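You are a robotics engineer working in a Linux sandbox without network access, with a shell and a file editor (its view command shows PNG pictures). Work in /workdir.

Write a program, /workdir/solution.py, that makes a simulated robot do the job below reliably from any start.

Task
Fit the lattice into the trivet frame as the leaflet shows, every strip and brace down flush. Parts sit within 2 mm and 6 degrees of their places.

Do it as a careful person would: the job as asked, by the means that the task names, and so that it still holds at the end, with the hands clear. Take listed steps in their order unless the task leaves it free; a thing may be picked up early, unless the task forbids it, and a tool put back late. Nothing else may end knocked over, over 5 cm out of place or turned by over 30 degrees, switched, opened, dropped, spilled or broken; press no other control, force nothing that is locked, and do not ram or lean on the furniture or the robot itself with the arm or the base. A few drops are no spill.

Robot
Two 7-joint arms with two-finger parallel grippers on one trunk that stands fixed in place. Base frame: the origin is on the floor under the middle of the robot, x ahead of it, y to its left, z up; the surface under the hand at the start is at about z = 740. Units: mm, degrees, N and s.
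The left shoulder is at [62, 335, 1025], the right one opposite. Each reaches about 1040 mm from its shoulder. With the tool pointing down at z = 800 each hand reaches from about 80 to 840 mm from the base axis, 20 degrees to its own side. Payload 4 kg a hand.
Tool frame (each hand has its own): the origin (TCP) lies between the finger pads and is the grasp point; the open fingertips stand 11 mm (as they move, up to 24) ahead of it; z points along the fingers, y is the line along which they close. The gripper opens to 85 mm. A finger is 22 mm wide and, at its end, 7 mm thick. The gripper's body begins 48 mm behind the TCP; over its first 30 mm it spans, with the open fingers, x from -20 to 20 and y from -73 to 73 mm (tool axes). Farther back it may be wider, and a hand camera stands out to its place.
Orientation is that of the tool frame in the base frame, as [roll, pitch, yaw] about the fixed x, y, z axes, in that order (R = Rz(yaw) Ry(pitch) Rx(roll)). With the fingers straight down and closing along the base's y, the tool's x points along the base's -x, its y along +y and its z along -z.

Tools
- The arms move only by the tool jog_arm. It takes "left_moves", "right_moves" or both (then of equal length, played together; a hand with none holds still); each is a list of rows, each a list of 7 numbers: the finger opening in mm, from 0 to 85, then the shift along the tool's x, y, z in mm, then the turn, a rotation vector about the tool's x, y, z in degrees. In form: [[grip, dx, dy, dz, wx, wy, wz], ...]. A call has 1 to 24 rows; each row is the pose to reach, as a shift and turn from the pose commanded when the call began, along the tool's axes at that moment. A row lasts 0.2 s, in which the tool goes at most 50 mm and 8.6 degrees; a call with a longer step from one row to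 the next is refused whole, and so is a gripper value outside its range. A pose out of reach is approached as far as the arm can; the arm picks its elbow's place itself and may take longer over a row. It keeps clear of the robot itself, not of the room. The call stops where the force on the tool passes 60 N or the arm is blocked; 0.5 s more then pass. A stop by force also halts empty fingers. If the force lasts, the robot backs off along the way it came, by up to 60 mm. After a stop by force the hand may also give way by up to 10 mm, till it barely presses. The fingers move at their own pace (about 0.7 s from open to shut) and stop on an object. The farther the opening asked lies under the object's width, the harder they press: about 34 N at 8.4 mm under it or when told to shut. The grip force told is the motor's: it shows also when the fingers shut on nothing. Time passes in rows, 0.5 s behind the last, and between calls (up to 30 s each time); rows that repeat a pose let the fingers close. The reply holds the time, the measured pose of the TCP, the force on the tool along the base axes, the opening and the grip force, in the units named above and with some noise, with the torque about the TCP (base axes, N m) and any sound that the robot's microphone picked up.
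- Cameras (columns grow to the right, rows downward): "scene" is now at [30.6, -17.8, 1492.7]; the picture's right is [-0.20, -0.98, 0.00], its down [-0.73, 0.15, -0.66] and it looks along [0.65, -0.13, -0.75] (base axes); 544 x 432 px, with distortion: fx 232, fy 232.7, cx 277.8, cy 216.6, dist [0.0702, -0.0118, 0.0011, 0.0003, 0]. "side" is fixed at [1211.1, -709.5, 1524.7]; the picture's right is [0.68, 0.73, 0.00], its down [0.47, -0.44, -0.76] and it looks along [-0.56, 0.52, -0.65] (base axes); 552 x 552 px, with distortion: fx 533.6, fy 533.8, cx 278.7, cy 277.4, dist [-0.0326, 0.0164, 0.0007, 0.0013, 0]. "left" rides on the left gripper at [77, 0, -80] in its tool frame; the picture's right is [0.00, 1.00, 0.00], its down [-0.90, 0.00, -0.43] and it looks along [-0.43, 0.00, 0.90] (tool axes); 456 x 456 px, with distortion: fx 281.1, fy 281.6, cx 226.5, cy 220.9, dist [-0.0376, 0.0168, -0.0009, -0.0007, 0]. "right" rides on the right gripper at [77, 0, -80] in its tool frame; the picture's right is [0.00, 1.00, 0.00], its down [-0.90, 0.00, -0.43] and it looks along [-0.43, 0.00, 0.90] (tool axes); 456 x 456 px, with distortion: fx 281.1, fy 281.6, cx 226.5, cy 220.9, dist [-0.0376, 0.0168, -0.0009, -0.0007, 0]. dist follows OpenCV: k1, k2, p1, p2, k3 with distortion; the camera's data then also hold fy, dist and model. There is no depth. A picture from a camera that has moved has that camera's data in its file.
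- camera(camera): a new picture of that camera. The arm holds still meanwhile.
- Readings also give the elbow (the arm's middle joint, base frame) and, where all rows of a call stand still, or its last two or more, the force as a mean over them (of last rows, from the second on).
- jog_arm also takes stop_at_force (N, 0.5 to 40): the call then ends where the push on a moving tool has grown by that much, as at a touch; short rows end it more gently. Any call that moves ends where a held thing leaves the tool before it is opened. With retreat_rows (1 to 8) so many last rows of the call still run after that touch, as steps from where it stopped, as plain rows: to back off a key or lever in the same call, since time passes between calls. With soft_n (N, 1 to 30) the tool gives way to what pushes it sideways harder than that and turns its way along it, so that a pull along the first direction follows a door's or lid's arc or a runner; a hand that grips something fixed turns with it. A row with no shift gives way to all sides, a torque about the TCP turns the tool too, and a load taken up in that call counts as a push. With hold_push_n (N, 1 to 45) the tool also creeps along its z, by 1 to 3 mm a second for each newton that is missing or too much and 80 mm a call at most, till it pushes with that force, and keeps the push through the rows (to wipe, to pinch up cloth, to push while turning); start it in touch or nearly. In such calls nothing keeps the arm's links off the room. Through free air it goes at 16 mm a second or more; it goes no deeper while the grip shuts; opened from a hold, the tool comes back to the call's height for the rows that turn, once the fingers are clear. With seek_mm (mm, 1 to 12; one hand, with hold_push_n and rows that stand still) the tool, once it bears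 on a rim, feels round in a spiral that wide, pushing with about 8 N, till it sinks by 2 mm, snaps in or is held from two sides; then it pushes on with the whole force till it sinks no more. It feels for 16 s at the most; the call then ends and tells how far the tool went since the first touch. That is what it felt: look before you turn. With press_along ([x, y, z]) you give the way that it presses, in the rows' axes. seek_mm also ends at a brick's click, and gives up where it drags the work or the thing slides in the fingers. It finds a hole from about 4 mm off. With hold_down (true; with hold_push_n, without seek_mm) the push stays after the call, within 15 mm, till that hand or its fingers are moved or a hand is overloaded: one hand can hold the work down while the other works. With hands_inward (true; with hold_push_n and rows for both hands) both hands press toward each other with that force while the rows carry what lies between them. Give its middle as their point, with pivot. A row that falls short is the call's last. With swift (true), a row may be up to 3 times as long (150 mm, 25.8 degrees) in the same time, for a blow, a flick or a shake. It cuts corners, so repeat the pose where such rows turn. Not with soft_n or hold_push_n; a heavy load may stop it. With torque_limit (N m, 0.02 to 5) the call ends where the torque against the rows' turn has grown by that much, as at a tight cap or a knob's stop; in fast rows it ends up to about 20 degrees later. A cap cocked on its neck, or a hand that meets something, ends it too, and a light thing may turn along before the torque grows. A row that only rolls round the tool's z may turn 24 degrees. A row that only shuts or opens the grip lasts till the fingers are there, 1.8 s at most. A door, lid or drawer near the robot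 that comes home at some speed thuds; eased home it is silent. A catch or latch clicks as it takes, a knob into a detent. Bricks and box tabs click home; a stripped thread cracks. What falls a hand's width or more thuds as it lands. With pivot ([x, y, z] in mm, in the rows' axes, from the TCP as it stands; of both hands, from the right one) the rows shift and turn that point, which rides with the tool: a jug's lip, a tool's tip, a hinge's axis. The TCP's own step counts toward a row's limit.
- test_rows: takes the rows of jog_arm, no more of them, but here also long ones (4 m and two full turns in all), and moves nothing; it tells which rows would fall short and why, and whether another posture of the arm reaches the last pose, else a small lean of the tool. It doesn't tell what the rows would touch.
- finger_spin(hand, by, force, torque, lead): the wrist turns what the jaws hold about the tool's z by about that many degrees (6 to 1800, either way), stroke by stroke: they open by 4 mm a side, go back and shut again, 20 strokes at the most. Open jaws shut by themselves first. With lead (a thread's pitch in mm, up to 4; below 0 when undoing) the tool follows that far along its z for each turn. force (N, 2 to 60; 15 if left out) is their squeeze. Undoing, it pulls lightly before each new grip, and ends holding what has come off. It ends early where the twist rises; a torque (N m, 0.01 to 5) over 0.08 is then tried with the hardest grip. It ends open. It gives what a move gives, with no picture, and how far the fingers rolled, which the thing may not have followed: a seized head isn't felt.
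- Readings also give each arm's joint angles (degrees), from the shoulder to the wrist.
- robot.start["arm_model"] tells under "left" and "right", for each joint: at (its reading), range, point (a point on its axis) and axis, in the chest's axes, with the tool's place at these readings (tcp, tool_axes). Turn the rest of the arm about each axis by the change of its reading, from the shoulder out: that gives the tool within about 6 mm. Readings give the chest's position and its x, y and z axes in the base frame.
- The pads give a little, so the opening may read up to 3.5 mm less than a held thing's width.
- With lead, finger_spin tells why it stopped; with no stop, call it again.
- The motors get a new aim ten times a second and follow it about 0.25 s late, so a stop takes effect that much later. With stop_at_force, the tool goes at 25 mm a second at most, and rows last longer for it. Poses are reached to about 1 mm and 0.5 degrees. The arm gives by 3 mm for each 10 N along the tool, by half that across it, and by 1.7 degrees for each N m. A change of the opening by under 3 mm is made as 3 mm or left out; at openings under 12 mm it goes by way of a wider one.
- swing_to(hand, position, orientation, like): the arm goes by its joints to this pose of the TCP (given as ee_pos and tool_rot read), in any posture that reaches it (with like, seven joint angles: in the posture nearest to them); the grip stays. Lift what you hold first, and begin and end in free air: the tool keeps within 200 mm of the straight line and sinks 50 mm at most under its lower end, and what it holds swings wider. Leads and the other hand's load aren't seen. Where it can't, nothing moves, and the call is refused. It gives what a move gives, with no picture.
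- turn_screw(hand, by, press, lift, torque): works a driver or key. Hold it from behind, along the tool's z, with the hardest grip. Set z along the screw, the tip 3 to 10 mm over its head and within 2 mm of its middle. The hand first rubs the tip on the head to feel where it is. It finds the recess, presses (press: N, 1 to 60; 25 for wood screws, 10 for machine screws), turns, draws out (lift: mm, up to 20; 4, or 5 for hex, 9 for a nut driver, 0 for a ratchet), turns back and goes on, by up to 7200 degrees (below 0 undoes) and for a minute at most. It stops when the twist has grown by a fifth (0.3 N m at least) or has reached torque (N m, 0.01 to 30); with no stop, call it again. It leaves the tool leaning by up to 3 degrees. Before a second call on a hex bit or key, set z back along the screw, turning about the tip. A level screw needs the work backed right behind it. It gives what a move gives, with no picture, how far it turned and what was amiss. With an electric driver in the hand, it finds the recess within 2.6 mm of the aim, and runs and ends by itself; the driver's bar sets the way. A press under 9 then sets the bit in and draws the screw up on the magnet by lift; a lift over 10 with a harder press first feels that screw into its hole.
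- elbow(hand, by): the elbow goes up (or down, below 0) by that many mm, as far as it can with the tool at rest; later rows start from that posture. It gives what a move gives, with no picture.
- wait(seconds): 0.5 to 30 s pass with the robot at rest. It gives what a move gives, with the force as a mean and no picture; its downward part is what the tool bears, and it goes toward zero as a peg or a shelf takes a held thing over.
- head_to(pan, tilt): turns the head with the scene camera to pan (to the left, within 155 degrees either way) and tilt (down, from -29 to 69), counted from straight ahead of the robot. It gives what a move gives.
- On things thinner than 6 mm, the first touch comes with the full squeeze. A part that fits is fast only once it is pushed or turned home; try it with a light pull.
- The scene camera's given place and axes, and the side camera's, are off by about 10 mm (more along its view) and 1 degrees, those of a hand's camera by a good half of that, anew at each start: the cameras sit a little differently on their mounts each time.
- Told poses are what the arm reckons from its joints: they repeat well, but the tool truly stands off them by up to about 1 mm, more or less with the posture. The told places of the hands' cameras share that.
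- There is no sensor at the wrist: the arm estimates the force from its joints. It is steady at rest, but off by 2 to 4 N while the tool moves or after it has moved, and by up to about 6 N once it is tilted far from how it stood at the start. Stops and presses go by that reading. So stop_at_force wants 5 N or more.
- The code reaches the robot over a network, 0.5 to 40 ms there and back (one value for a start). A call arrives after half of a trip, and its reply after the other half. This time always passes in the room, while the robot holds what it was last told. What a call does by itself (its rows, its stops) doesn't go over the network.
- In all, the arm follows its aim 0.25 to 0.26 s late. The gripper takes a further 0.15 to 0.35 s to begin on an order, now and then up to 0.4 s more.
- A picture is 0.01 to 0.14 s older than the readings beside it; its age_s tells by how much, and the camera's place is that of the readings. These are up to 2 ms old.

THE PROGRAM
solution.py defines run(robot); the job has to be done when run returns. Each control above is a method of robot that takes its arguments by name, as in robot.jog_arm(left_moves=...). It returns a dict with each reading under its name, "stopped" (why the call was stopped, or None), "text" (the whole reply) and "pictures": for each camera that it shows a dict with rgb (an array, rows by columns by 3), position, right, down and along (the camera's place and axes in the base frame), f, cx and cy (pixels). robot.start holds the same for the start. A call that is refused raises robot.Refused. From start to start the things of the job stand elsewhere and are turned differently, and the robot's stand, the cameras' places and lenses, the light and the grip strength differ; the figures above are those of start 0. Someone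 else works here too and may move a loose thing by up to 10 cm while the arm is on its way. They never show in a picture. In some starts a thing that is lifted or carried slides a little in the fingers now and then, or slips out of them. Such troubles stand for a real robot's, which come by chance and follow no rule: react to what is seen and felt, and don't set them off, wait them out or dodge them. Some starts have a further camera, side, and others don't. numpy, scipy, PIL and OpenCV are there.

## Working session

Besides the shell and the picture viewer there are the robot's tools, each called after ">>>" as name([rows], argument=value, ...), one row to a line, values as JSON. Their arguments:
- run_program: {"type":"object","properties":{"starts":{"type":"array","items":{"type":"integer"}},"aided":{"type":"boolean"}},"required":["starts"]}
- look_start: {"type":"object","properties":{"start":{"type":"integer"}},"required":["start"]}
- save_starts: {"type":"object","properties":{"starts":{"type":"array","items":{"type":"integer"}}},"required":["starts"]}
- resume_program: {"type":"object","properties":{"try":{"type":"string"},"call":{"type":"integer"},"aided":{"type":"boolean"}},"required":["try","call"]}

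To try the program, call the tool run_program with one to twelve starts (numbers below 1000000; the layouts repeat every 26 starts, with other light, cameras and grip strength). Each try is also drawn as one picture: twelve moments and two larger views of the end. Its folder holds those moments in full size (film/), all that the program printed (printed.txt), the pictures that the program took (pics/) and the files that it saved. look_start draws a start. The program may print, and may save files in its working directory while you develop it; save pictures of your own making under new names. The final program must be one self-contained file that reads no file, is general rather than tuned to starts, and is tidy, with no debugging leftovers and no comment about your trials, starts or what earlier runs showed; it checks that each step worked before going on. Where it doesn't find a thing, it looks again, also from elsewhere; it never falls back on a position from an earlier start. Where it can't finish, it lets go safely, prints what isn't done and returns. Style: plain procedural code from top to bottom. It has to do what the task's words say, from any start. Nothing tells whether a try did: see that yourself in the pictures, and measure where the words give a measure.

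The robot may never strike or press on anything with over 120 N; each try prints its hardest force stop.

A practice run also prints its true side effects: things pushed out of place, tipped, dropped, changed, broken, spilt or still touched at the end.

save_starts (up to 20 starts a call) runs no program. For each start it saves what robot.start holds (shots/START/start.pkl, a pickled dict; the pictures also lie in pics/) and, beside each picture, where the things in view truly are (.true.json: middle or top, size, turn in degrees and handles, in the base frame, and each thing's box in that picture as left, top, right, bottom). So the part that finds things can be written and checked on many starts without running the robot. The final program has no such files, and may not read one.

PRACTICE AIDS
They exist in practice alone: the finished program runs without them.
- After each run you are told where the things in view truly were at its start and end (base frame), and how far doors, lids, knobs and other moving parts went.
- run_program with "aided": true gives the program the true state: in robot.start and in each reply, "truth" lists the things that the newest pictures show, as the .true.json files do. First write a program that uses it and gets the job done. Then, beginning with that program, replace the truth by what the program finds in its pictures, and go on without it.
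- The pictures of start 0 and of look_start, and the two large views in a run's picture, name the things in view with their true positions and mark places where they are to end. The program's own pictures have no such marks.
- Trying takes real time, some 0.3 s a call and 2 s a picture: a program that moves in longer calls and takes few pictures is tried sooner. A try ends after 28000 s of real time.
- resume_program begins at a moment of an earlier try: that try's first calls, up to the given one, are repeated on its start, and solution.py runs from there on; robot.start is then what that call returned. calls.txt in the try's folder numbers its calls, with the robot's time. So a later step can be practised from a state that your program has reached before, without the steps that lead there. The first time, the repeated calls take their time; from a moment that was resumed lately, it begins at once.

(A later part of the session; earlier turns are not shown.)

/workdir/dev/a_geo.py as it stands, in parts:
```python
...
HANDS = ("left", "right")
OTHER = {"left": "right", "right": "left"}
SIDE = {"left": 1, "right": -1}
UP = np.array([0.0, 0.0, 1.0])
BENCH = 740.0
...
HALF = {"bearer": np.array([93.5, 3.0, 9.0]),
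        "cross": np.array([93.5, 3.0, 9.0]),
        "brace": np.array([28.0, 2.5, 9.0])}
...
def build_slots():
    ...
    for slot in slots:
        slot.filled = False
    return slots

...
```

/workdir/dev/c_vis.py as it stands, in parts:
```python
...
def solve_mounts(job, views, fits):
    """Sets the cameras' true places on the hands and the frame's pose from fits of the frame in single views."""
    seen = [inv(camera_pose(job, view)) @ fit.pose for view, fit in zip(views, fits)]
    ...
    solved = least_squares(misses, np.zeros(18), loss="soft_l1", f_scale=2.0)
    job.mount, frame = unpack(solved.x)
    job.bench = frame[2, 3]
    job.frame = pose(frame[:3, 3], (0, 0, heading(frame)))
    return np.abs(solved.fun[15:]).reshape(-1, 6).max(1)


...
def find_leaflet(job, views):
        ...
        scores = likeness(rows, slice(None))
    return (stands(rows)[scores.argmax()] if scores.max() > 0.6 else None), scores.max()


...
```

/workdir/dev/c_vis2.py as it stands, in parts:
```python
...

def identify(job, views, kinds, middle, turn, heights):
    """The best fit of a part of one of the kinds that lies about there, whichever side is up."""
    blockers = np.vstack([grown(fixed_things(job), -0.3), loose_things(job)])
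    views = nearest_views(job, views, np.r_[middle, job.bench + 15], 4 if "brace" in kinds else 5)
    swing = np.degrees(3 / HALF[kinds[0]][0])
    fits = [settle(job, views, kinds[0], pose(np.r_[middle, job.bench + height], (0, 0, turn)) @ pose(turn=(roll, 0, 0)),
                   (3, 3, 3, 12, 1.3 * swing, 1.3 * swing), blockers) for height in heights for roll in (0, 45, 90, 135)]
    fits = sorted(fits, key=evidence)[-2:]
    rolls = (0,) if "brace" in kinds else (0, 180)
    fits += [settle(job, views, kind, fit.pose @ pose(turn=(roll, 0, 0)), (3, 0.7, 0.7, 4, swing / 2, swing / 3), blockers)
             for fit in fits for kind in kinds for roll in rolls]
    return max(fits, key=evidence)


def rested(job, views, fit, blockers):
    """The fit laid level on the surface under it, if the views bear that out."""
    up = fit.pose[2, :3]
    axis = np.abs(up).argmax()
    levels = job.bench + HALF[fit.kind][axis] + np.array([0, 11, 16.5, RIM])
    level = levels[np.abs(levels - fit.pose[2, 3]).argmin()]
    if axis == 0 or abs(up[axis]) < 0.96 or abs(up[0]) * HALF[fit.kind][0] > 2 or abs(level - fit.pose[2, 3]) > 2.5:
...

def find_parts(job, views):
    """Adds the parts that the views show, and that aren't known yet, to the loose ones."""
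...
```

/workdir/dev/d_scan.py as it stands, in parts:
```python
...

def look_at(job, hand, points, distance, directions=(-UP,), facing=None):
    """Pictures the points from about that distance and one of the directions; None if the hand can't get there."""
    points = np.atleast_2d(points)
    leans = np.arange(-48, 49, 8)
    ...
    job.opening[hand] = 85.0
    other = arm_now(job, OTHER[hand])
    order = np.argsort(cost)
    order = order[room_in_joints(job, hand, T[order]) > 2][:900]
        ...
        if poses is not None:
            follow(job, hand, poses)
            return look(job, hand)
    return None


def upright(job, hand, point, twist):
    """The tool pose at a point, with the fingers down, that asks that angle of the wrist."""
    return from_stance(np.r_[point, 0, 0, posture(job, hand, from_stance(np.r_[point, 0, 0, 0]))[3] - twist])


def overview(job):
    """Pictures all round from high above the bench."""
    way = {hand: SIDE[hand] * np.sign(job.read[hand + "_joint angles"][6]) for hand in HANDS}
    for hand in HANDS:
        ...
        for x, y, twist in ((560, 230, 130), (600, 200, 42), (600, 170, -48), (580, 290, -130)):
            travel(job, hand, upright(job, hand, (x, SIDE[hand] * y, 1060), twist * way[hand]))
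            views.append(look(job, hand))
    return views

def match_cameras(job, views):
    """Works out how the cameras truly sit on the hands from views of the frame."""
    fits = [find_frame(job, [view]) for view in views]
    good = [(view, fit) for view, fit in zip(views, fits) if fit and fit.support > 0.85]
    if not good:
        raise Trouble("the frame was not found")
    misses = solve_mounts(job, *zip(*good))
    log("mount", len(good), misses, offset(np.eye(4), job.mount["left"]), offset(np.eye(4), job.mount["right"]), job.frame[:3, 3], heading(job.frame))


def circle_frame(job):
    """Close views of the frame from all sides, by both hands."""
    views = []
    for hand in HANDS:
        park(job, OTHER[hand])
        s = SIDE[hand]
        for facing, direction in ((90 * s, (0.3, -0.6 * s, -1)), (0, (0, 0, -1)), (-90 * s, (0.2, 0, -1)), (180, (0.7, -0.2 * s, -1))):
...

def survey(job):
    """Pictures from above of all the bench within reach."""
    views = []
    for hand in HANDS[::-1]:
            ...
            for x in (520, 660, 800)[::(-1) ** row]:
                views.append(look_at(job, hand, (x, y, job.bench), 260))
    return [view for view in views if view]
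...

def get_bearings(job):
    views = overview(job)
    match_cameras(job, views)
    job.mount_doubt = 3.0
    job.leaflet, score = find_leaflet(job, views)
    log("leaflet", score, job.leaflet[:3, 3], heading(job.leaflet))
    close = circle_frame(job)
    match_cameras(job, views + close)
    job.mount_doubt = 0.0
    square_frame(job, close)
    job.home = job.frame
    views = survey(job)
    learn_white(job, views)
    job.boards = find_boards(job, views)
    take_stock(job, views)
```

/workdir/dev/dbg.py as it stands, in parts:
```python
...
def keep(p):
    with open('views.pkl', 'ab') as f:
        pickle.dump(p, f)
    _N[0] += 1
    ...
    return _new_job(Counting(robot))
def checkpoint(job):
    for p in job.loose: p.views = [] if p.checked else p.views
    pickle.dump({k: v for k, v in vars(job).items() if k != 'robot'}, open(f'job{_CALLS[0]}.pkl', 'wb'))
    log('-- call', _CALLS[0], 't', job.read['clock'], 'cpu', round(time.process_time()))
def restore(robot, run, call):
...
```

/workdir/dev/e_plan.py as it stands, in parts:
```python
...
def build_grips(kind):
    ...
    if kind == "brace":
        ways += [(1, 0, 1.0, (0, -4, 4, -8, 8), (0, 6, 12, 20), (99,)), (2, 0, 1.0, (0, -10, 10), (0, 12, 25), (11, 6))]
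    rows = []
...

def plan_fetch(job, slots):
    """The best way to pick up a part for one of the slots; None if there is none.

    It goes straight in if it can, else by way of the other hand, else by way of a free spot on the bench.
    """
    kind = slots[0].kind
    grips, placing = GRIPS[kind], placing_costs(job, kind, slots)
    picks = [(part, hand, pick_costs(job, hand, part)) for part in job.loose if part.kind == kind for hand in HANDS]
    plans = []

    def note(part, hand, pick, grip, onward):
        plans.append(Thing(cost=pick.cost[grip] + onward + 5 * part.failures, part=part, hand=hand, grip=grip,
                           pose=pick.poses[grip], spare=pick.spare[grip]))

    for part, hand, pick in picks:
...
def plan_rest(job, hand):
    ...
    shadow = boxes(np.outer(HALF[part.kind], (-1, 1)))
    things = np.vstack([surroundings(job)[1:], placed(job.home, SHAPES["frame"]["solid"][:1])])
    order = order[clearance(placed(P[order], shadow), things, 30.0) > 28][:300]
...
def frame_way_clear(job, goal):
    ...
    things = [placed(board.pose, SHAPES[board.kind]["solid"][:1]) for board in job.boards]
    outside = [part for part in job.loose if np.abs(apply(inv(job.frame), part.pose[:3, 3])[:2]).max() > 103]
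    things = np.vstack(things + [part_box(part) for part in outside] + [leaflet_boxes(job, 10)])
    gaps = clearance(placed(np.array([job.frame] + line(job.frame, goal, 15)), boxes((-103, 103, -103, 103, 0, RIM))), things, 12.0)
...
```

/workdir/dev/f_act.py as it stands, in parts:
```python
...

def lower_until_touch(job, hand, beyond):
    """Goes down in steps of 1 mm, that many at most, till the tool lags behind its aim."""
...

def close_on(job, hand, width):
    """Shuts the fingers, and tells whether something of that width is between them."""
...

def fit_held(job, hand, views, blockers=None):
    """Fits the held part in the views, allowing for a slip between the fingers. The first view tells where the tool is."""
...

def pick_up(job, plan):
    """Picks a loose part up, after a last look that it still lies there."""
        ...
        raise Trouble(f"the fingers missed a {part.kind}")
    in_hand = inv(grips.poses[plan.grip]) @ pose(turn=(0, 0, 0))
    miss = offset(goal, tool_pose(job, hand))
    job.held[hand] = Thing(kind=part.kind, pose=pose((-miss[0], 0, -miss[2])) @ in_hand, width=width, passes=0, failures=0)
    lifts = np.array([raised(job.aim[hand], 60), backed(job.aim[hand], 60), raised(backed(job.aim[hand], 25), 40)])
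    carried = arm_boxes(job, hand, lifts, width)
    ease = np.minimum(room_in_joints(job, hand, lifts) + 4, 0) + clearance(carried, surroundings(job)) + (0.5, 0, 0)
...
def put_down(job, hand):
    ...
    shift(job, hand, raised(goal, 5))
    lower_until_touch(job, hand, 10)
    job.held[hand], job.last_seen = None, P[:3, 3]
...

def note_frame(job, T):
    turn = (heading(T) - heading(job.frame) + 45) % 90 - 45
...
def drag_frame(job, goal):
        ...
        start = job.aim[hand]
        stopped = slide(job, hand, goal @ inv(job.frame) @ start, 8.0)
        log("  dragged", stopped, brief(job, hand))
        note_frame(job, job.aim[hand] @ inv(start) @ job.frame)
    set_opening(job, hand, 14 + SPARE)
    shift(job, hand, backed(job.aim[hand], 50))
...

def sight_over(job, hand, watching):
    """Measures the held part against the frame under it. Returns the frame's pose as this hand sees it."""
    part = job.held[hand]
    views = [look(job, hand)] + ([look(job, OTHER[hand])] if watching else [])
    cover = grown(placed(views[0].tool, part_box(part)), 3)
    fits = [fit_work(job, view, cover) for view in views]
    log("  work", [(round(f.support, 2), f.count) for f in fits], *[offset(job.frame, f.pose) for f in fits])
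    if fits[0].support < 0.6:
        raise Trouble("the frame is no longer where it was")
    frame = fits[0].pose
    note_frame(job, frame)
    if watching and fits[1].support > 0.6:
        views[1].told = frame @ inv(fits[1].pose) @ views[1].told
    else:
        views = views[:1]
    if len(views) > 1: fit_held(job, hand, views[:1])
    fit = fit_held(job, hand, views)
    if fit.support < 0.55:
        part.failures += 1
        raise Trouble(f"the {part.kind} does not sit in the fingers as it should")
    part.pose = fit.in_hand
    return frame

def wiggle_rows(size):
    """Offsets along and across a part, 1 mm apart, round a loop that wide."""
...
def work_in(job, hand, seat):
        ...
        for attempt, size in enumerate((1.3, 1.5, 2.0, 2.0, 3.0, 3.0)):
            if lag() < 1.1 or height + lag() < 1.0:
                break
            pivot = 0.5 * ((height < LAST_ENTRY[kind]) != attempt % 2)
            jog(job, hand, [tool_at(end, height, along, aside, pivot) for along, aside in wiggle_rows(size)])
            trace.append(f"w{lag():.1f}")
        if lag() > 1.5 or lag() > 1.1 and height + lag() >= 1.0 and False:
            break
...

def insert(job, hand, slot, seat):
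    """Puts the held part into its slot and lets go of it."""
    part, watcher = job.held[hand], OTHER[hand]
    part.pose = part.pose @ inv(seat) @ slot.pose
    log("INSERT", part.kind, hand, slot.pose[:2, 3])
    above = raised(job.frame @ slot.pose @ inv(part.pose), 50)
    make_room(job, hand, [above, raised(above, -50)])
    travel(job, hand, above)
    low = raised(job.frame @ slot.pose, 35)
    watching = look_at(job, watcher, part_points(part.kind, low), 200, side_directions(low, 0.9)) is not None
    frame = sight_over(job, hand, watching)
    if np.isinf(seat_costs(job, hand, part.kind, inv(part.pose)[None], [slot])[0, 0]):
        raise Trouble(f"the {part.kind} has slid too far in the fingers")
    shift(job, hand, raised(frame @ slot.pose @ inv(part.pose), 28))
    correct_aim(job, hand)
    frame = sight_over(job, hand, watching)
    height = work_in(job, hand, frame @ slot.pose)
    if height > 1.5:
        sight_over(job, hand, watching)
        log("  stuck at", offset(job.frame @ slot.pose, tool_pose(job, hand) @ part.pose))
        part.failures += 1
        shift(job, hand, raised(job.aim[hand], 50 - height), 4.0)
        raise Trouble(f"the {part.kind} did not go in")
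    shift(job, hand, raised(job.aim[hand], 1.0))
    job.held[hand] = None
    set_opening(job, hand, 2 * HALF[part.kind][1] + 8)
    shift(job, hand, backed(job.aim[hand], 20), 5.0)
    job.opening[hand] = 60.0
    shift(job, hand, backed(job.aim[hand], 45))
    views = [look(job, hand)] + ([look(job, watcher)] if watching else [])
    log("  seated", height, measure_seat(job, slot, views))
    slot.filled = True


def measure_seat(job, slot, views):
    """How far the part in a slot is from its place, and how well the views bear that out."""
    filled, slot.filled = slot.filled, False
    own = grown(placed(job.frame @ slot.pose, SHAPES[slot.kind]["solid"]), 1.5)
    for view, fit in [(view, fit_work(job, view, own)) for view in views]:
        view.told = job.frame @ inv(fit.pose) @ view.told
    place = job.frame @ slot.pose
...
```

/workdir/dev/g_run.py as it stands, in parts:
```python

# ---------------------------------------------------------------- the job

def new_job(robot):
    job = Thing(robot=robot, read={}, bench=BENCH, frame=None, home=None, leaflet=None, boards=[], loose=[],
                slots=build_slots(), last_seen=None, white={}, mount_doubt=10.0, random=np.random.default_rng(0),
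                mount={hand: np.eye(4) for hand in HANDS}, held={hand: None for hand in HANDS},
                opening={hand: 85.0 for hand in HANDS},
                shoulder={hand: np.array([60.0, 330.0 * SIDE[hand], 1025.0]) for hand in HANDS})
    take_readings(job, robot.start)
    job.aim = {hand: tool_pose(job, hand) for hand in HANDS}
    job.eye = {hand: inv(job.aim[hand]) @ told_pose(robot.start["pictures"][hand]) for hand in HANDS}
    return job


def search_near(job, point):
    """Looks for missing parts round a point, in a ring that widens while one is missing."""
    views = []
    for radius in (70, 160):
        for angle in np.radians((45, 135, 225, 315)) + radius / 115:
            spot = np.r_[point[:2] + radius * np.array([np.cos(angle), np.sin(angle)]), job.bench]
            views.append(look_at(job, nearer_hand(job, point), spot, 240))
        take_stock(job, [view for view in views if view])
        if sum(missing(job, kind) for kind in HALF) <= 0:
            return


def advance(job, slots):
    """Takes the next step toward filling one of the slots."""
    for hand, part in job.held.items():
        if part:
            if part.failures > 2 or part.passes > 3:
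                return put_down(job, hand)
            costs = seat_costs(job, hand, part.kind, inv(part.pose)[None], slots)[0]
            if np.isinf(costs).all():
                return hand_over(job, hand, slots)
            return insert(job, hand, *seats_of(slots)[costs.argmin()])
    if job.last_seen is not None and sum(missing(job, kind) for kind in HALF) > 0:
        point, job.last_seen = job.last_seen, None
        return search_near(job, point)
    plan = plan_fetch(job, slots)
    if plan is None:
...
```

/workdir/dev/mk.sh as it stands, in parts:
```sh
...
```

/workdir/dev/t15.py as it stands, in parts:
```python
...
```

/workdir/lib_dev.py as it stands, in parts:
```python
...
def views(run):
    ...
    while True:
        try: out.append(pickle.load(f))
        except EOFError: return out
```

View /workdir/v.png

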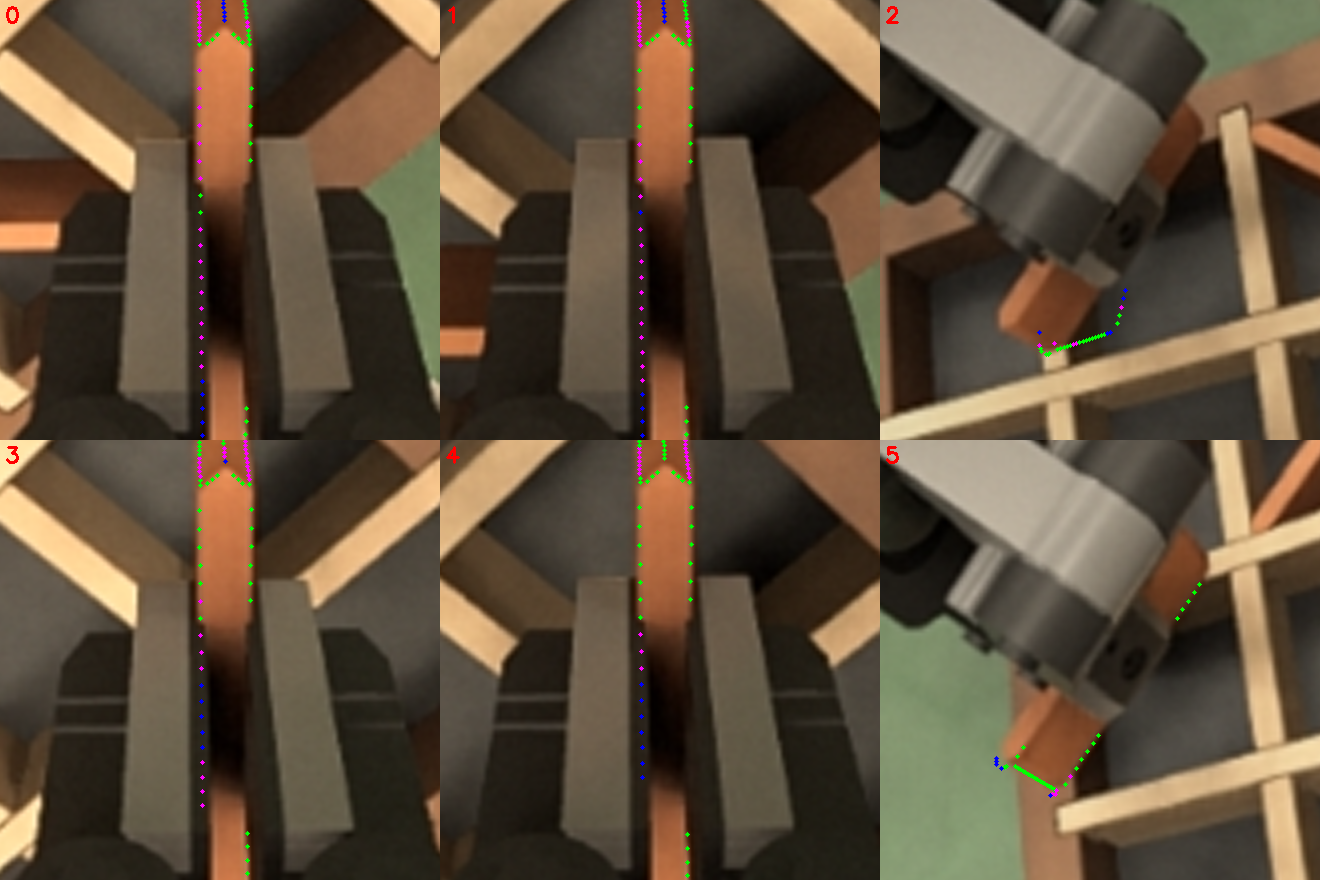

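```bash
cd /workdir; export OMP_NUM_THREADS=1; mkdir -p bak; cp -r dev bak/dev_018; python3 - <<'E'
def sub(p,a,b,new):
    s=open(p).read(); i=s.index(a); j=s.index(b,i+1) if b else len(s)
    open(p,'w').write(s[:i]+new+s[j:])
def rep(p,old,new):
    s=open(p).read(); assert s.count(old)==1,(old,s.count(old)); open(p,'w').write(s.replace(old,new))
F='dev/f_act.py'
sub(F,'def lower_until_touch','def close_on','''def lower_until(job, hand, lag, steps):
    """Goes down in steps of 1 mm, that many at most, till the tool lags that far behind its aim."""
    free = job.read[hand + "_ee_pos"][2] - job.aim[hand][2, 3]
    for _ in range(steps):
        shift(job, hand, raised(job.aim[hand], -1.0))
        if job.read[hand + "_ee_pos"][2] - job.aim[hand][2, 3] - free > lag:
            return


''')
rep(F,'lower_until_touch(job, hand, 10)','lower_until(job, hand, 1.0, 10)')
sub(F,'def fit_held','def pick_up','''def fit_held(job, hand, views):
    """Fits the held part in the views, allowing for a slip between the fingers."""
    part = job.held[hand]
    tool = views[0].tool if views[0].hand == hand else tool_pose(job, hand)
    loose = np.abs(part.pose[1, :3]) < 0.7
    doubt = np.r_[np.where(loose, 2.5, 1.5), np.where(loose, 0.6, 3.0)]
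    edges, tip = SHAPES[part.kind]["edges"], fingertip(part.width)
    fits = []
    for sag, slip, turn in grid((0, 5), (0, -8, 8), (0, -9, 9, -20, 20, -35, 35)):
        guess = pose((slip, 0, tip - 5 + sag), (0, turn, 0)) @ pose((0, 0, 5 - tip)) @ part.pose
        x, y, z = apply(guess, edges[:, :3]).T
        off_pads = (np.abs(x) > 13) | (z > tip + 1.5) | (np.abs(y) < part.width / 2 - 1.5)
        shape = dict(SHAPES[part.kind], edges=edges[off_pads])
        found = search_pose(job, views, shape, tool @ guess, doubt * 0.7)
        fits.append(fit_pose(job, views, shape, found, doubt, about=tool @ guess))
        if fits[0].support > 0.8:
            break
    best = max(fits, key=evidence)
    if best.support < 0.72 or evidence(best) < evidence(fits[0]) + 10:
        best = fits[0]
    best.in_hand = inv(tool) @ best.pose
    log("  held", [v.n for v in views], round(best.support, 2), best.count, offset(part.pose, best.in_hand), *(("first", round(fits[0].support, 2), fits[0].count) if best is not fits[0] else ()))
    return best


''')
rep(F,'''    in_hand = inv(grips.poses[plan.grip]) @ pose(turn=(0, 0, 0))
    miss = offset(goal, tool_pose(job, hand))
    job.held[hand] = Thing(kind=part.kind, pose=pose((-miss[0], 0, -miss[2])) @ in_hand, width=width, passes=0, failures=0)
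''','''    miss = offset(goal, tool_pose(job, hand))
    in_hand = pose((-miss[0], 0, -miss[2])) @ inv(grips.poses[plan.grip])
    job.held[hand] = Thing(kind=part.kind, pose=in_hand, width=width, passes=0, failures=0)
''')
rep(F,'''        stopped = slide(job, hand, goal @ inv(job.frame) @ start, 8.0)
        log("  dragged", stopped, brief(job, hand))
''','''        slide(job, hand, goal @ inv(job.frame) @ start, 8.0)
        log("  dragged", brief(job, hand), offset(job.aim[hand], tool_pose(job, hand)))
        job.dragged = job.dragged + job.aim[hand][:3, 3] - start[:3, 3]
''')
sub(F,'def sight_over','def wiggle_rows','''def sight_over(job, hand, watching):
    """Measures the held part against the frame under it. Returns the frame's pose as this hand sees it."""
    part = job.held[hand]
    views = [look(job, hand)]
    cover = grown(placed(views[0].tool, part_box(part)), 3)
    work = fit_work(job, views[0], cover)
    log("  work", round(work.support, 2), work.count, offset(job.frame, work.pose))
    if work.support < 0.6:
        raise Trouble("the frame is no longer where it was")
    note_frame(job, work.pose)
    if watching:
        views += aligned(job, [look(job, OTHER[hand])], work.pose, cover)
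    fit = fit_held(job, hand, views)
    if fit.support < 0.55:
        part.failures += 1
        raise Trouble(f"the {part.kind} does not sit in the fingers as it should")
    part.pose = fit.in_hand
    return work.pose


''')
rep(F,'def note_frame(job, T):','''def aligned(job, views, frame, cover=None):
    """The views that show the frame, each corrected so that it shows it just at the given pose."""
    kept = []
    for view in views:
        fit = fit_work(job, view, cover)
        if fit.support > 0.6:
            view.told = frame @ inv(fit.pose) @ view.told
            kept.append(view)
    return kept


def note_frame(job, T):''')
rep(F,'''            if lag() < 1.1 or height + lag() < 1.0:
                break
''','''            if lag() < 1.1 or height + lag() < (1.0, 2.5)[attempt > 0]:
                break
''')
rep(F,'if lag() > 1.5 or lag() > 1.1 and height + lag() >= 1.0 and False:','if lag() > 1.5:')
sub(F,'def insert',None,'''def insert(job, hand, slot, seat):
    """Puts the held part into its slot and lets go of it."""
    part, watcher = job.held[hand], OTHER[hand]
    part.pose = part.pose @ inv(seat) @ slot.pose
    log("INSERT", part.kind, hand, slot.pose[:2, 3])
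    down = job.frame @ slot.pose @ inv(part.pose)
    make_room(job, hand, [raised(down, 50), down])
    travel(job, hand, raised(down, 50))
    low = raised(job.frame @ slot.pose, 35)
    sweep = np.vstack(arm_boxes(job, hand, np.array([down, backed(down, 65)]), 60.0))
    watching = go_to_see(job, watcher, part_points(part.kind, low), 200, side_directions(low, 0.9), avoid=sweep)
    frame = sight_over(job, hand, watching)
    if np.isinf(seat_costs(job, hand, part.kind, inv(part.pose)[None], [slot])[0, 0]):
        raise Trouble(f"the {part.kind} has slid too far in the fingers")
    shift(job, hand, raised(frame @ slot.pose @ inv(part.pose), 28))
    correct_aim(job, hand)
    frame = sight_over(job, hand, watching)
    height = work_in(job, hand, frame @ slot.pose)
    if height > 3.0:
        part.failures += 1
        shift(job, hand, raised(job.aim[hand], 50 - height), 4.0)
        raise Trouble(f"the {part.kind} did not go in")
    shift(job, hand, raised(job.aim[hand], 1.0))
    job.held[hand], slot.filled = None, True
    set_opening(job, hand, part.width + 8)
    shift(job, hand, backed(job.aim[hand], 20), 5.0)
    job.opening[hand] = 60.0
    shift(job, hand, backed(job.aim[hand], 45))
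    views = [look(job, hand)] + ([look(job, watcher)] if watching else [])
    own = grown(placed(job.frame @ slot.pose, SHAPES[slot.kind]["solid"]), 1.5)
    fit = fit_seated(job, slot, aligned(job, views, job.frame, own))
    log("  seated", round(height, 1), round(fit.support, 2), fit.proud)
    if fit.support < 0.7 or fit.proud.max() > 2.5:
        make_flush(job, [slot])


def fit_seated(job, slot, views):
    """Fits the part that sits in a slot, and tells how far its two ends stand proud."""
    shape, place, half = SHAPES[slot.kind], job.frame @ slot.pose, HALF[slot.kind][0]
    others = Thing(slots=[other for other in job.slots if other is not slot])
    blockers = grown(placed(job.frame, work_shape(others)["solid"]), -0.2)
    swing = np.degrees(1.5 / half)
    found = search_pose(job, views, shape, place, (0.4, 0.3, 1.5, 0.5, swing, swing / 5), blockers)
    fit = fit_pose(job, views, shape, found, (0.5, 0.4, 4, 1, 3 * swing, swing / 3), blockers, about=place)
    fit.proud = apply(inv(place) @ fit.pose, [(-half, 0, 0), (half, 0, 0)])[:, 2]
    return fit


def press(job, slot, proud):
    """Presses the part in a slot down with the shut fingers, near the end that stands higher."""
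    along = HALF[slot.kind][0] * np.clip(np.diff(proud)[0] / 2, -0.6, 0.6)
    tips = [grip_pose(-UP, pose(turn=quarter * 90 * UP)[:3, 0], (along, 0, 9 + 11 * np.sin(np.radians(abs(lean)))), lean, 0)
            for quarter, lean in grid(range(4), (0, -10, 10, -20, 20, -30, 30))]
    T = job.frame @ slot.pose @ np.array(tips)
    clear = {hand: free_space(job, hand, raised(T, 3), 0.0, surroundings(job)) > 2 for hand in HANDS}
    costs = {hand: np.where(clear[hand], reach_cost(job, hand, T) + 20 * (1 + T[:, 2, 2]), NEVER) for hand in HANDS}
    hand = min(HANDS, key=lambda hand: costs[hand].min())
    if np.isinf(costs[hand]).all():
        raise Trouble(f"no hand can press the {slot.kind} down")
    goal, height = T[costs[hand].argmin()], int(proud.max()) + 4
    log("PRESS", slot.kind, slot.pose[:2, 3], hand, along)
    make_room(job, hand, [goal])
    set_opening(job, hand, 0.0)
    travel(job, hand, raised(goal, 45))
    shift(job, hand, raised(goal, height))
    lower_until(job, hand, 6.0, height + 6)
    log("  pressed", job.read[hand + "_ee_pos"][2] - goal[2, 3], brief(job, hand))
    shift(job, hand, raised(goal, 70))


def make_flush(job, slots):
    """Looks at seated parts from all round and presses down what stands proud. What isn't in its slot counts as lost."""
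    for limit in (1.0, 1.0, 1.8):
        check_frame(job)
        views = aligned(job, circle_frame(job), job.frame)
        fits = [(slot, fit_seated(job, slot, views)) for slot in slots]
        log("FLUSH", len(views), *[f"{fit.support:.2f}{fit.proud.round(1)}" for _, fit in fits])
        faults = [(slot, fit) for slot, fit in fits if fit.support < 0.6 or fit.proud.max() > limit]
        if not faults:
            return
        for slot, fit in faults:
            if fit.support > 0.6 and limit == 1.0:
                press(job, slot, fit.proud)
                continue
            pinned = slot.kind != "brace" and any(other.filled and other.step > slot.step for other in job.slots)
            if not pinned:
                slot.filled, job.last_seen = False, fit.pose[:3, 3]
            slot.failures += 1
            raise Trouble(f"a {slot.kind} is not down in its slot")
''')
S='dev/d_scan.py'
rep(S,'''def look_at(job, hand, points, distance, directions=(-UP,), facing=None):
    """Pictures the points from about that distance and one of the directions; None if the hand can't get there."""
''','''def go_to_see(job, hand, points, distance, directions=(-UP,), facing=None, avoid=None):
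    """Takes a hand's camera to about that distance from the points, looking in one of the directions, if it can."""
''')
rep(S,'''    other = arm_now(job, OTHER[hand])
''','''    other = np.vstack([arm_now(job, OTHER[hand]), boxes() if avoid is None else avoid])
''')
rep(S,'''            follow(job, hand, poses)
            return look(job, hand)
    return None
''','''            follow(job, hand, poses)
            return True
    return False


def look_at(job, hand, *where):
    return look(job, hand) if go_to_see(job, hand, *where) else None
''')
sub(S,'def match_cameras','def circle_frame','''def match_cameras(job, views):
    """Works out from views of the frame how the cameras truly sit on the hands. Tells whether the views agree."""
    fits = [find_frame(job, [view]) for view in views]
    good = [(view, fit) for view, fit in zip(views, fits) if fit and fit.support > 0.85]
    if {view.hand for view, _ in good} != set(HANDS):
        return False
    mount, frame, misses = solve_mounts(job, *zip(*good))
    log("mount", len(good), misses.round(1), offset(np.eye(4), mount["left"]), offset(np.eye(4), mount["right"]), frame[:3, 3], heading(frame))
    if (misses > 6).sum() > len(misses) / 8:
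        return False
    job.mount, job.bench = mount, frame[2, 3]
    job.frame = pose(frame[:3, 3], (0, 0, heading(frame)))
    return True


''')
rep(S,'''def survey(job):
    """Pictures from above of all the bench within reach."""
''','''def survey(job, scatter=0.0):
    """Pictures from above of all the bench within reach."""
''')
rep(S,'look_at(job, hand, (x, y, job.bench), 260))','look_at(job, hand, (x, y, job.bench) + job.random.normal(0, (scatter, scatter, 0)), 260))')
rep(S,'''def overview(job):
    """Pictures all round from high above the bench."""
''','''def overview(job, scatter):
    """Pictures all round from high above the bench."""
''')
rep(S,'''            travel(job, hand, upright(job, hand, (x, SIDE[hand] * y, 1060), twist * way[hand]))
''','''            spot = np.array([x, SIDE[hand] * y, 1060]) + job.random.uniform(-1, 1, 3) * (scatter, scatter, 0)
            travel(job, hand, upright(job, hand, spot, twist * way[hand]))
''')
sub(S,'def get_bearings',None,'''def get_bearings(job):
    """Finds the frame and the leaflet from high above, and then measures the frame and the cameras from near."""
    for scatter in (0, 25, 40, 40):
        views = overview(job, scatter)
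        if match_cameras(job, views):
            job.mount_doubt = 3.0
            job.leaflet = find_leaflet(job, views)
            if job.leaflet is not None:
                break
    else:
        raise Trouble("the frame or the leaflet was not found")
    for _ in range(3):
        close = circle_frame(job)
        if match_cameras(job, views + close):
            job.mount_doubt = 0.0
            return square_frame(job, close)
        views = []
        check_frame(job)
    raise Trouble("the frame could not be measured")


def search_bench(job, scatter):
    """Forgets the loose parts and the boards, and finds them anew."""
    views = survey(job, scatter)
    learn_white(job, views)
    job.loose = []
    job.boards = find_boards(job, views)
    take_stock(job, views)
    if lacking(job):
        take_stock(job, survey(job, 30))


def search_near(job, point):
    """Looks for missing parts round a point, in rings that widen, and at last all over the bench."""
    views = []
    for radius in (60, 150):
        for angle in np.radians((45, 135, 225, 315)) + radius / 115:
            spot = np.r_[point[:2] + radius * np.array([np.cos(angle), np.sin(angle)]), job.bench]
            views.append(look_at(job, nearer_hand(job, point), spot, 240))
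        take_stock(job, [view for view in views if view])
        if not lacking(job):
            return
    search_bench(job, 30)
''')
V='dev/c_vis.py'
rep(V,'''"""Sets the cameras' true places on the hands and the frame's pose from fits of the frame in single views."""''','''"""The cameras' true places on the hands, the frame's pose and each view's misfit, from fits of the frame in single views."""''')
rep(V,'''    job.mount, frame = unpack(solved.x)
    job.bench = frame[2, 3]
    job.frame = pose(frame[:3, 3], (0, 0, heading(frame)))
    return np.abs(solved.fun[15:]).reshape(-1, 6).max(1)
''','''    return *unpack(solved.x), np.abs(solved.fun[15:]).reshape(-1, 6).max(1)
''')
rep(V,'''    return (stands(rows)[scores.argmax()] if scores.max() > 0.6 else None), scores.max()
''','''    log("leaflet", round(scores.max(), 2), stands(rows)[scores.argmax(), :2, 3], round(heading(stands(rows)[scores.argmax()])))
    return stands(rows)[scores.argmax()] if scores.max() > 0.55 else None
''')
W='dev/c_vis2.py'
sub(W,'def identify','def rested','''def identify(job, views, kinds, middle, turn, heights):
    """The best fit of a part of one of the kinds that lies about there, whichever side is up, level or aslant."""
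    blockers = np.vstack([grown(fixed_things(job), -0.3), loose_things(job)])
    views = nearest_views(job, views, np.r_[middle, job.bench + 15], 4 if "brace" in kinds else 5)
    half, fits = HALF[kinds[0]][0], []
    swing = np.degrees(3 / half)
    for rises in ((0,), (-9, 9), (-18, 18)):
        fits += [settle(job, views, kinds[0], pose(np.r_[middle, job.bench + height], (0, 0, turn))
                        @ pose(turn=(0, np.degrees(np.arcsin(rise / half)), 0)) @ pose(turn=(roll, 0, 0)),
                        (3, 3, 3, 12, 1.3 * swing, 1.3 * swing), blockers)
                 for height, roll, rise in grid(heights, (0, 45, 90, 135), rises) if height > abs(rise)]
        fits = sorted(fits, key=evidence)[-2:]
        fits += [settle(job, views, kind, fit.pose @ pose(turn=(roll, 0, 0)), (3, 0.7, 0.7, 4, swing / 2, swing / 3), blockers)
                 for fit in fits for kind in kinds for roll in ((0,) if kind == "brace" else (0, 180))]
        if max(fits, key=evidence).support > 0.8:
            break
    return max(fits, key=evidence)


''')
rep(W,'def find_parts(job, views):','''def lacking(job):
    return sum(missing(job, kind) for kind in HALF) > 0


def find_parts(job, views):''')
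rep('dev/a_geo.py','        slot.filled = False\n','        slot.filled, slot.failures = False, 0\n')
P='dev/e_plan.py'
rep(P,'''        plans.append(Thing(cost=pick.cost[grip] + onward + 5 * part.failures, part=part, hand=hand, grip=grip,
                           pose=pick.poses[grip], spare=pick.spare[grip]))
''','''        plans.append(Thing(cost=pick.cost[grip] + onward + 5 * part.failures, part=part, hand=hand, grip=grip,
                           pose=pick.poses[grip], spare=pick.spare[grip]))
''')
rep(P,'''    picks = [(part, hand, pick_costs(job, hand, part)) for part in job.loose if part.kind == kind for hand in HANDS]
''','''    parts = [part for part in job.loose if part.kind == kind]
    parts = [part for part in parts if on_frame(job, part)] or parts
    picks = [(part, hand, pick_costs(job, hand, part)) for part in parts for hand in HANDS]
''')
rep(P,'def plan_fetch(job, slots):','''def on_frame(job, part):
    return clearance(part_box(part)[None], placed(job.frame, boxes((-103, 103, -103, 103, 0, 80))))[0] < -3


def plan_fetch(job, slots):''')
rep(P,'''    It goes straight in if it can, else by way of the other hand, else by way of a free spot on the bench.
''','''    A part that has fallen on the frame comes first. It goes straight in if it can, else by way of
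    the other hand, else by way of a free spot on the bench.
''')
rep(P,'placed(job.home, SHAPES["frame"]["solid"][:1])','placed(pose(-job.dragged) @ job.frame, SHAPES["frame"]["solid"][:1])')
rep(P,'''    outside = [part for part in job.loose if np.abs(apply(inv(job.frame), part.pose[:3, 3])[:2]).max() > 103]
''','''    outside = [part for part in job.loose if not on_frame(job, part)]
''')
open('dev/g_run.py','w').write('''

# ---------------------------------------------------------------- the job

MOST_MOVES, MOST_TROUBLES = 140, 25


def new_job(robot):
    job = Thing(robot=robot, read={}, bench=BENCH, frame=None, leaflet=None, boards=[], loose=[],
                slots=build_slots(), last_seen=None, searched=False, reachable_at=None, dragged=np.zeros(3),
                reviews=0, flush=False, white={}, mount_doubt=10.0, random=np.random.default_rng(0),
                mount={hand: np.eye(4) for hand in HANDS}, held={hand: None for hand in HANDS},
                opening={hand: 85.0 for hand in HANDS},
                shoulder={hand: np.array([60.0, 330.0 * SIDE[hand], 1025.0]) for hand in HANDS})
    take_readings(job, robot.start)
    job.aim = {hand: tool_pose(job, hand) for hand in HANDS}
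    job.eye = {hand: inv(job.aim[hand]) @ told_pose(robot.start["pictures"][hand]) for hand in HANDS}
    return job


def next_slots(job):
    """The open slots of the leaflet's first step that isn't done yet."""
    empty = [slot for slot in job.slots if not slot.filled]
    return [slot for slot in empty if slot.step == empty[0].step]


def fallen_in(job):
    """A loose part that stands in an open slot, with that slot; None if there is none."""
    for part in job.loose:
        for slot, seat in seats_of([slot for slot in job.slots if slot.kind == part.kind and not slot.filled]):
            miss = np.abs(offset(job.frame @ seat, part.pose))
            if slot.failures < 2 and (miss < (2.5, 2, 5, 8, np.degrees(6 / HALF[part.kind][0]), 4)).all():
                return part, slot
    return None


def advance(job, slots):
    """Takes the next step toward filling one of the slots."""
    for hand, part in job.held.items():
        if part:
            if part.failures > 2 or part.passes > 3:
                return put_down(job, hand)
            costs = seat_costs(job, hand, part.kind, inv(part.pose)[None], slots)[0]
            if np.isinf(costs).all():
                return hand_over(job, hand, slots)
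            slot, seat = seats_of(slots)[costs.argmin()]
            return insert(job, hand, slot, seat)
    if not job.searched:
        search_bench(job, 0 if job.reachable_at is None else 30)
        job.searched, job.last_seen = True, None
    elif job.last_seen is not None and lacking(job):
        point, job.last_seen = job.last_seen, None
        search_near(job, point)
    elif found := fallen_in(job):
        part, slot = found
        forget(job, part)
        slot.filled = True
        make_flush(job, [slot])
    elif job.reachable_at is None or norm(job.frame[:3, 3] - job.reachable_at) > 20:
        place = plan_frame_place(job)
        if place is not None:
            drag_frame(job, place)
        job.reachable_at = (job.frame if place is None else place)[:3, 3]
    elif plan := plan_fetch(job, slots):
        pick_up(job, plan)
    else:
        job.searched = False
        raise Trouble(f"no {slots[0].kind} was found that a hand can take")


def slide_back(job):
    """Slides the frame back to where it was taken from, or as near to there as is clear."""
    for share in (1.0, 0.85, 0.7, 0.5):
        goal = pose(-share * job.dragged) @ job.frame
        if frame_way_clear(job, goal) and np.isfinite(plan_drag(job, goal)[0]):
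            return drag_frame(job, goal)
    job.dragged = np.zeros(3)
    raise Trouble("the frame could not be slid back")


def recover(job):
    """Gets the hands up into free air and looks where the frame is."""
    for hand in HANDS:
        if not job.held[hand] and job.opening[hand] == 0:
            set_opening(job, hand, min(85.0, job.read[hand + "_grip_width"] + 12))
        here = job.aim[hand]
        if here[2, 3] < job.bench + 95:
            slide(job, hand, raised(here, job.bench + 100 - here[2, 3]), 10.0)
    if job.mount_doubt == 0:
        check_frame(job)


def assemble(job):
    """Works through the leaflet's steps, and takes stock again after each one that goes wrong."""
    troubles, shaken = 0, False
    for _ in range(MOST_MOVES):
        checkpoint(job)
        try:
            if shaken:
                shaken = False
                recover(job)
            elif job.mount_doubt > 0:
                get_bearings(job)
            elif slots := next_slots(job):
                advance(job, slots)
            elif norm(job.dragged) > 25:
                slide_back(job)
            elif job.reviews < 3:
                job.reviews += 1
                make_flush(job, job.slots)
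                job.flush = True
                return
            else:
                return
        except Trouble as trouble:
            log("TROUBLE", trouble)
            print(f"Trouble: {trouble}.")
            troubles, shaken = troubles + 1, True
            if troubles > MOST_TROUBLES:
                return


def clear_hands(job):
    """Lays down what is still held, and takes the hands away."""
    for hand in sorted(HANDS, key=lambda hand: not job.held[hand]):
        try:
            if job.held[hand]:
                put_down(job, hand)
            park(job, hand)
        except Trouble as trouble:
            print(f"Trouble: {trouble}.")
            slide(job, hand, raised(job.aim[hand], 80))


def run(robot):
    job = new_job(robot)
    assemble(job)
    clear_hands(job)
    empty = [slot.kind for slot in job.slots if not slot.filled]
    if empty:
        print("Not done: still to fit are", ", ".join(f"{empty.count(kind)} x {kind}" for kind in HALF if kind in empty) + ".")
    elif not job.flush:
        print("Not done: all parts are in, but not all were seen to be flush.")
    else:
        print("Done: all strips and braces sit flush in the frame.")
''')
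E
python3 - <<'E'
import re
p='/workdir/dev/dbg.py'; s=open(p).read()
s=s.replace("log('-- call', _CALLS[0], 't', job.read['clock'], 'cpu', round(time.process_time()))","log('-- call', _CALLS[0], 't', job.read['clock'], 'cpu', round(time.process_time()), 'MB', __import__('resource').getrusage(0).ru_maxrss // 1024)")
s=s.replace("""        pickle.dump(p, f)""","""        pickle.dump(dict(p, rgb=cv2.imencode('.png', p['rgb'])[1]), f)""")
s=s.replace("def checkpoint(job):\n","def checkpoint(job):\n    for p in job.loose: p.views = []\n").replace("    for p in job.loose: p.views = [] if p.checked else p.views\n","")
s=s.replace("    for p in job.loose: p.views = []\n","    for p in job.loose: p.views = [] if p.checked else p.views\n")
open(p,'w').write(s)
p='/workdir/lib_dev.py'; s=open(p).read()
s=s.replace("        try: out.append(pickle.load(f))\n        except EOFError: return out","        try: p=pickle.load(f)\n        except (EOFError,pickle.UnpicklingError): return out\n        if p['rgb'].ndim<3: p['rgb']=cv2.imdecode(p['rgb'],1)\n        out.append(p)")
open(p,'w').write(s)
E
bash dev/mk.sh; python3 -m pyflakes solution.py 2>/dev/null | head; python3 dev/t15.py
```

```text
  held [110] 0.89 88 [ 1.3  -0.37  0.58  0.14 -0.07  0.05]
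  held [112] 0.89 88 [ 1.27 -0.34  0.57  0.17 -0.15  0.02]
  held [113] 0.5 20 [ 0.02 -0.17 -0.33  0.   -0.19  0.01]
  held [135] 0.92 88 [ 1.23 -0.28  0.82  0.08 -0.35 -0.06]
  held [137] 0.93 89 [ 1.22 -0.24 -0.09  0.13  0.73  0.01]
  held [138] 0.7 41 [-1.76  0.15  0.12 -0.02  0.19  0.  ]
```

```bash
cd /workdir; export OMP_NUM_THREADS=1; python3 - <<'E'
def rep(p,old,new):
    s=open(p).read(); assert s.count(old)==1,(old,s.count(old)); open(p,'w').write(s.replace(old,new))
rep('dev/e_plan.py','''(2, 0, 1.0, (0, -10, 10), (0, 12, 25), (11, 6))]''','''(2, 0, 1.0, (0, -10, 10), (0, 12, 25), (11, 6)),
                 (0, 1, 3.0, (0,), (0, 15, 30), (16,))]''')
E
bash dev/mk.sh; cat > dev/undef.py <<'E'
import ast,builtins,sys,symtable
src=open('/workdir/solution.py').read(); t=symtable.symtable(src,'s','exec')
top={s.get_name() for s in t.get_symbols() if s.is_assigned() or s.is_imported() or s.is_namespace()}
used=set()
def walk(t):
    for s in t.get_symbols():
        if s.is_referenced() and (s.is_global() or t.get_name()=='top'):
            used.add(s.get_name())
            if s.get_name() not in top and not hasattr(builtins,s.get_name()): print('undefined',s.get_name(),'in',t.get_name())
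        if t.get_name()!='top' and s.is_local() and s.is_assigned() and not s.is_referenced() and s.get_name()!='_' and not any(s.get_name() in [x.get_name() for x in c.get_symbols()] for c in t.get_children()): print('unused local',s.get_name(),'in',t.get_name())
    for c in t.get_children(): walk(c)
walk(t); print('unused',sorted(top-used))
E
python3 dev/undef.py
```

```text
unused local wall in build_shapes
unused local step in build_slots
unused local sx in build_slots
unused local detour in plan_route
unused local arm_doubt in solve_mounts
unused local around in nearest_views
unused local blockers in identify
unused local swing in identify
unused local across_it in side_directions
unused local turns in seats_of
unused local grips in placing_costs
unused local other in taking_costs
unused local other_width in taking_costs
unused local T in plan_frame_place
unused local supply in plan_frame_place
unused local clear in press
unused local __init__ in Counting
unused local __getattr__ in Counting
unused ['_JOB', 'build_grips', 'os', 'restore', 'run']
```

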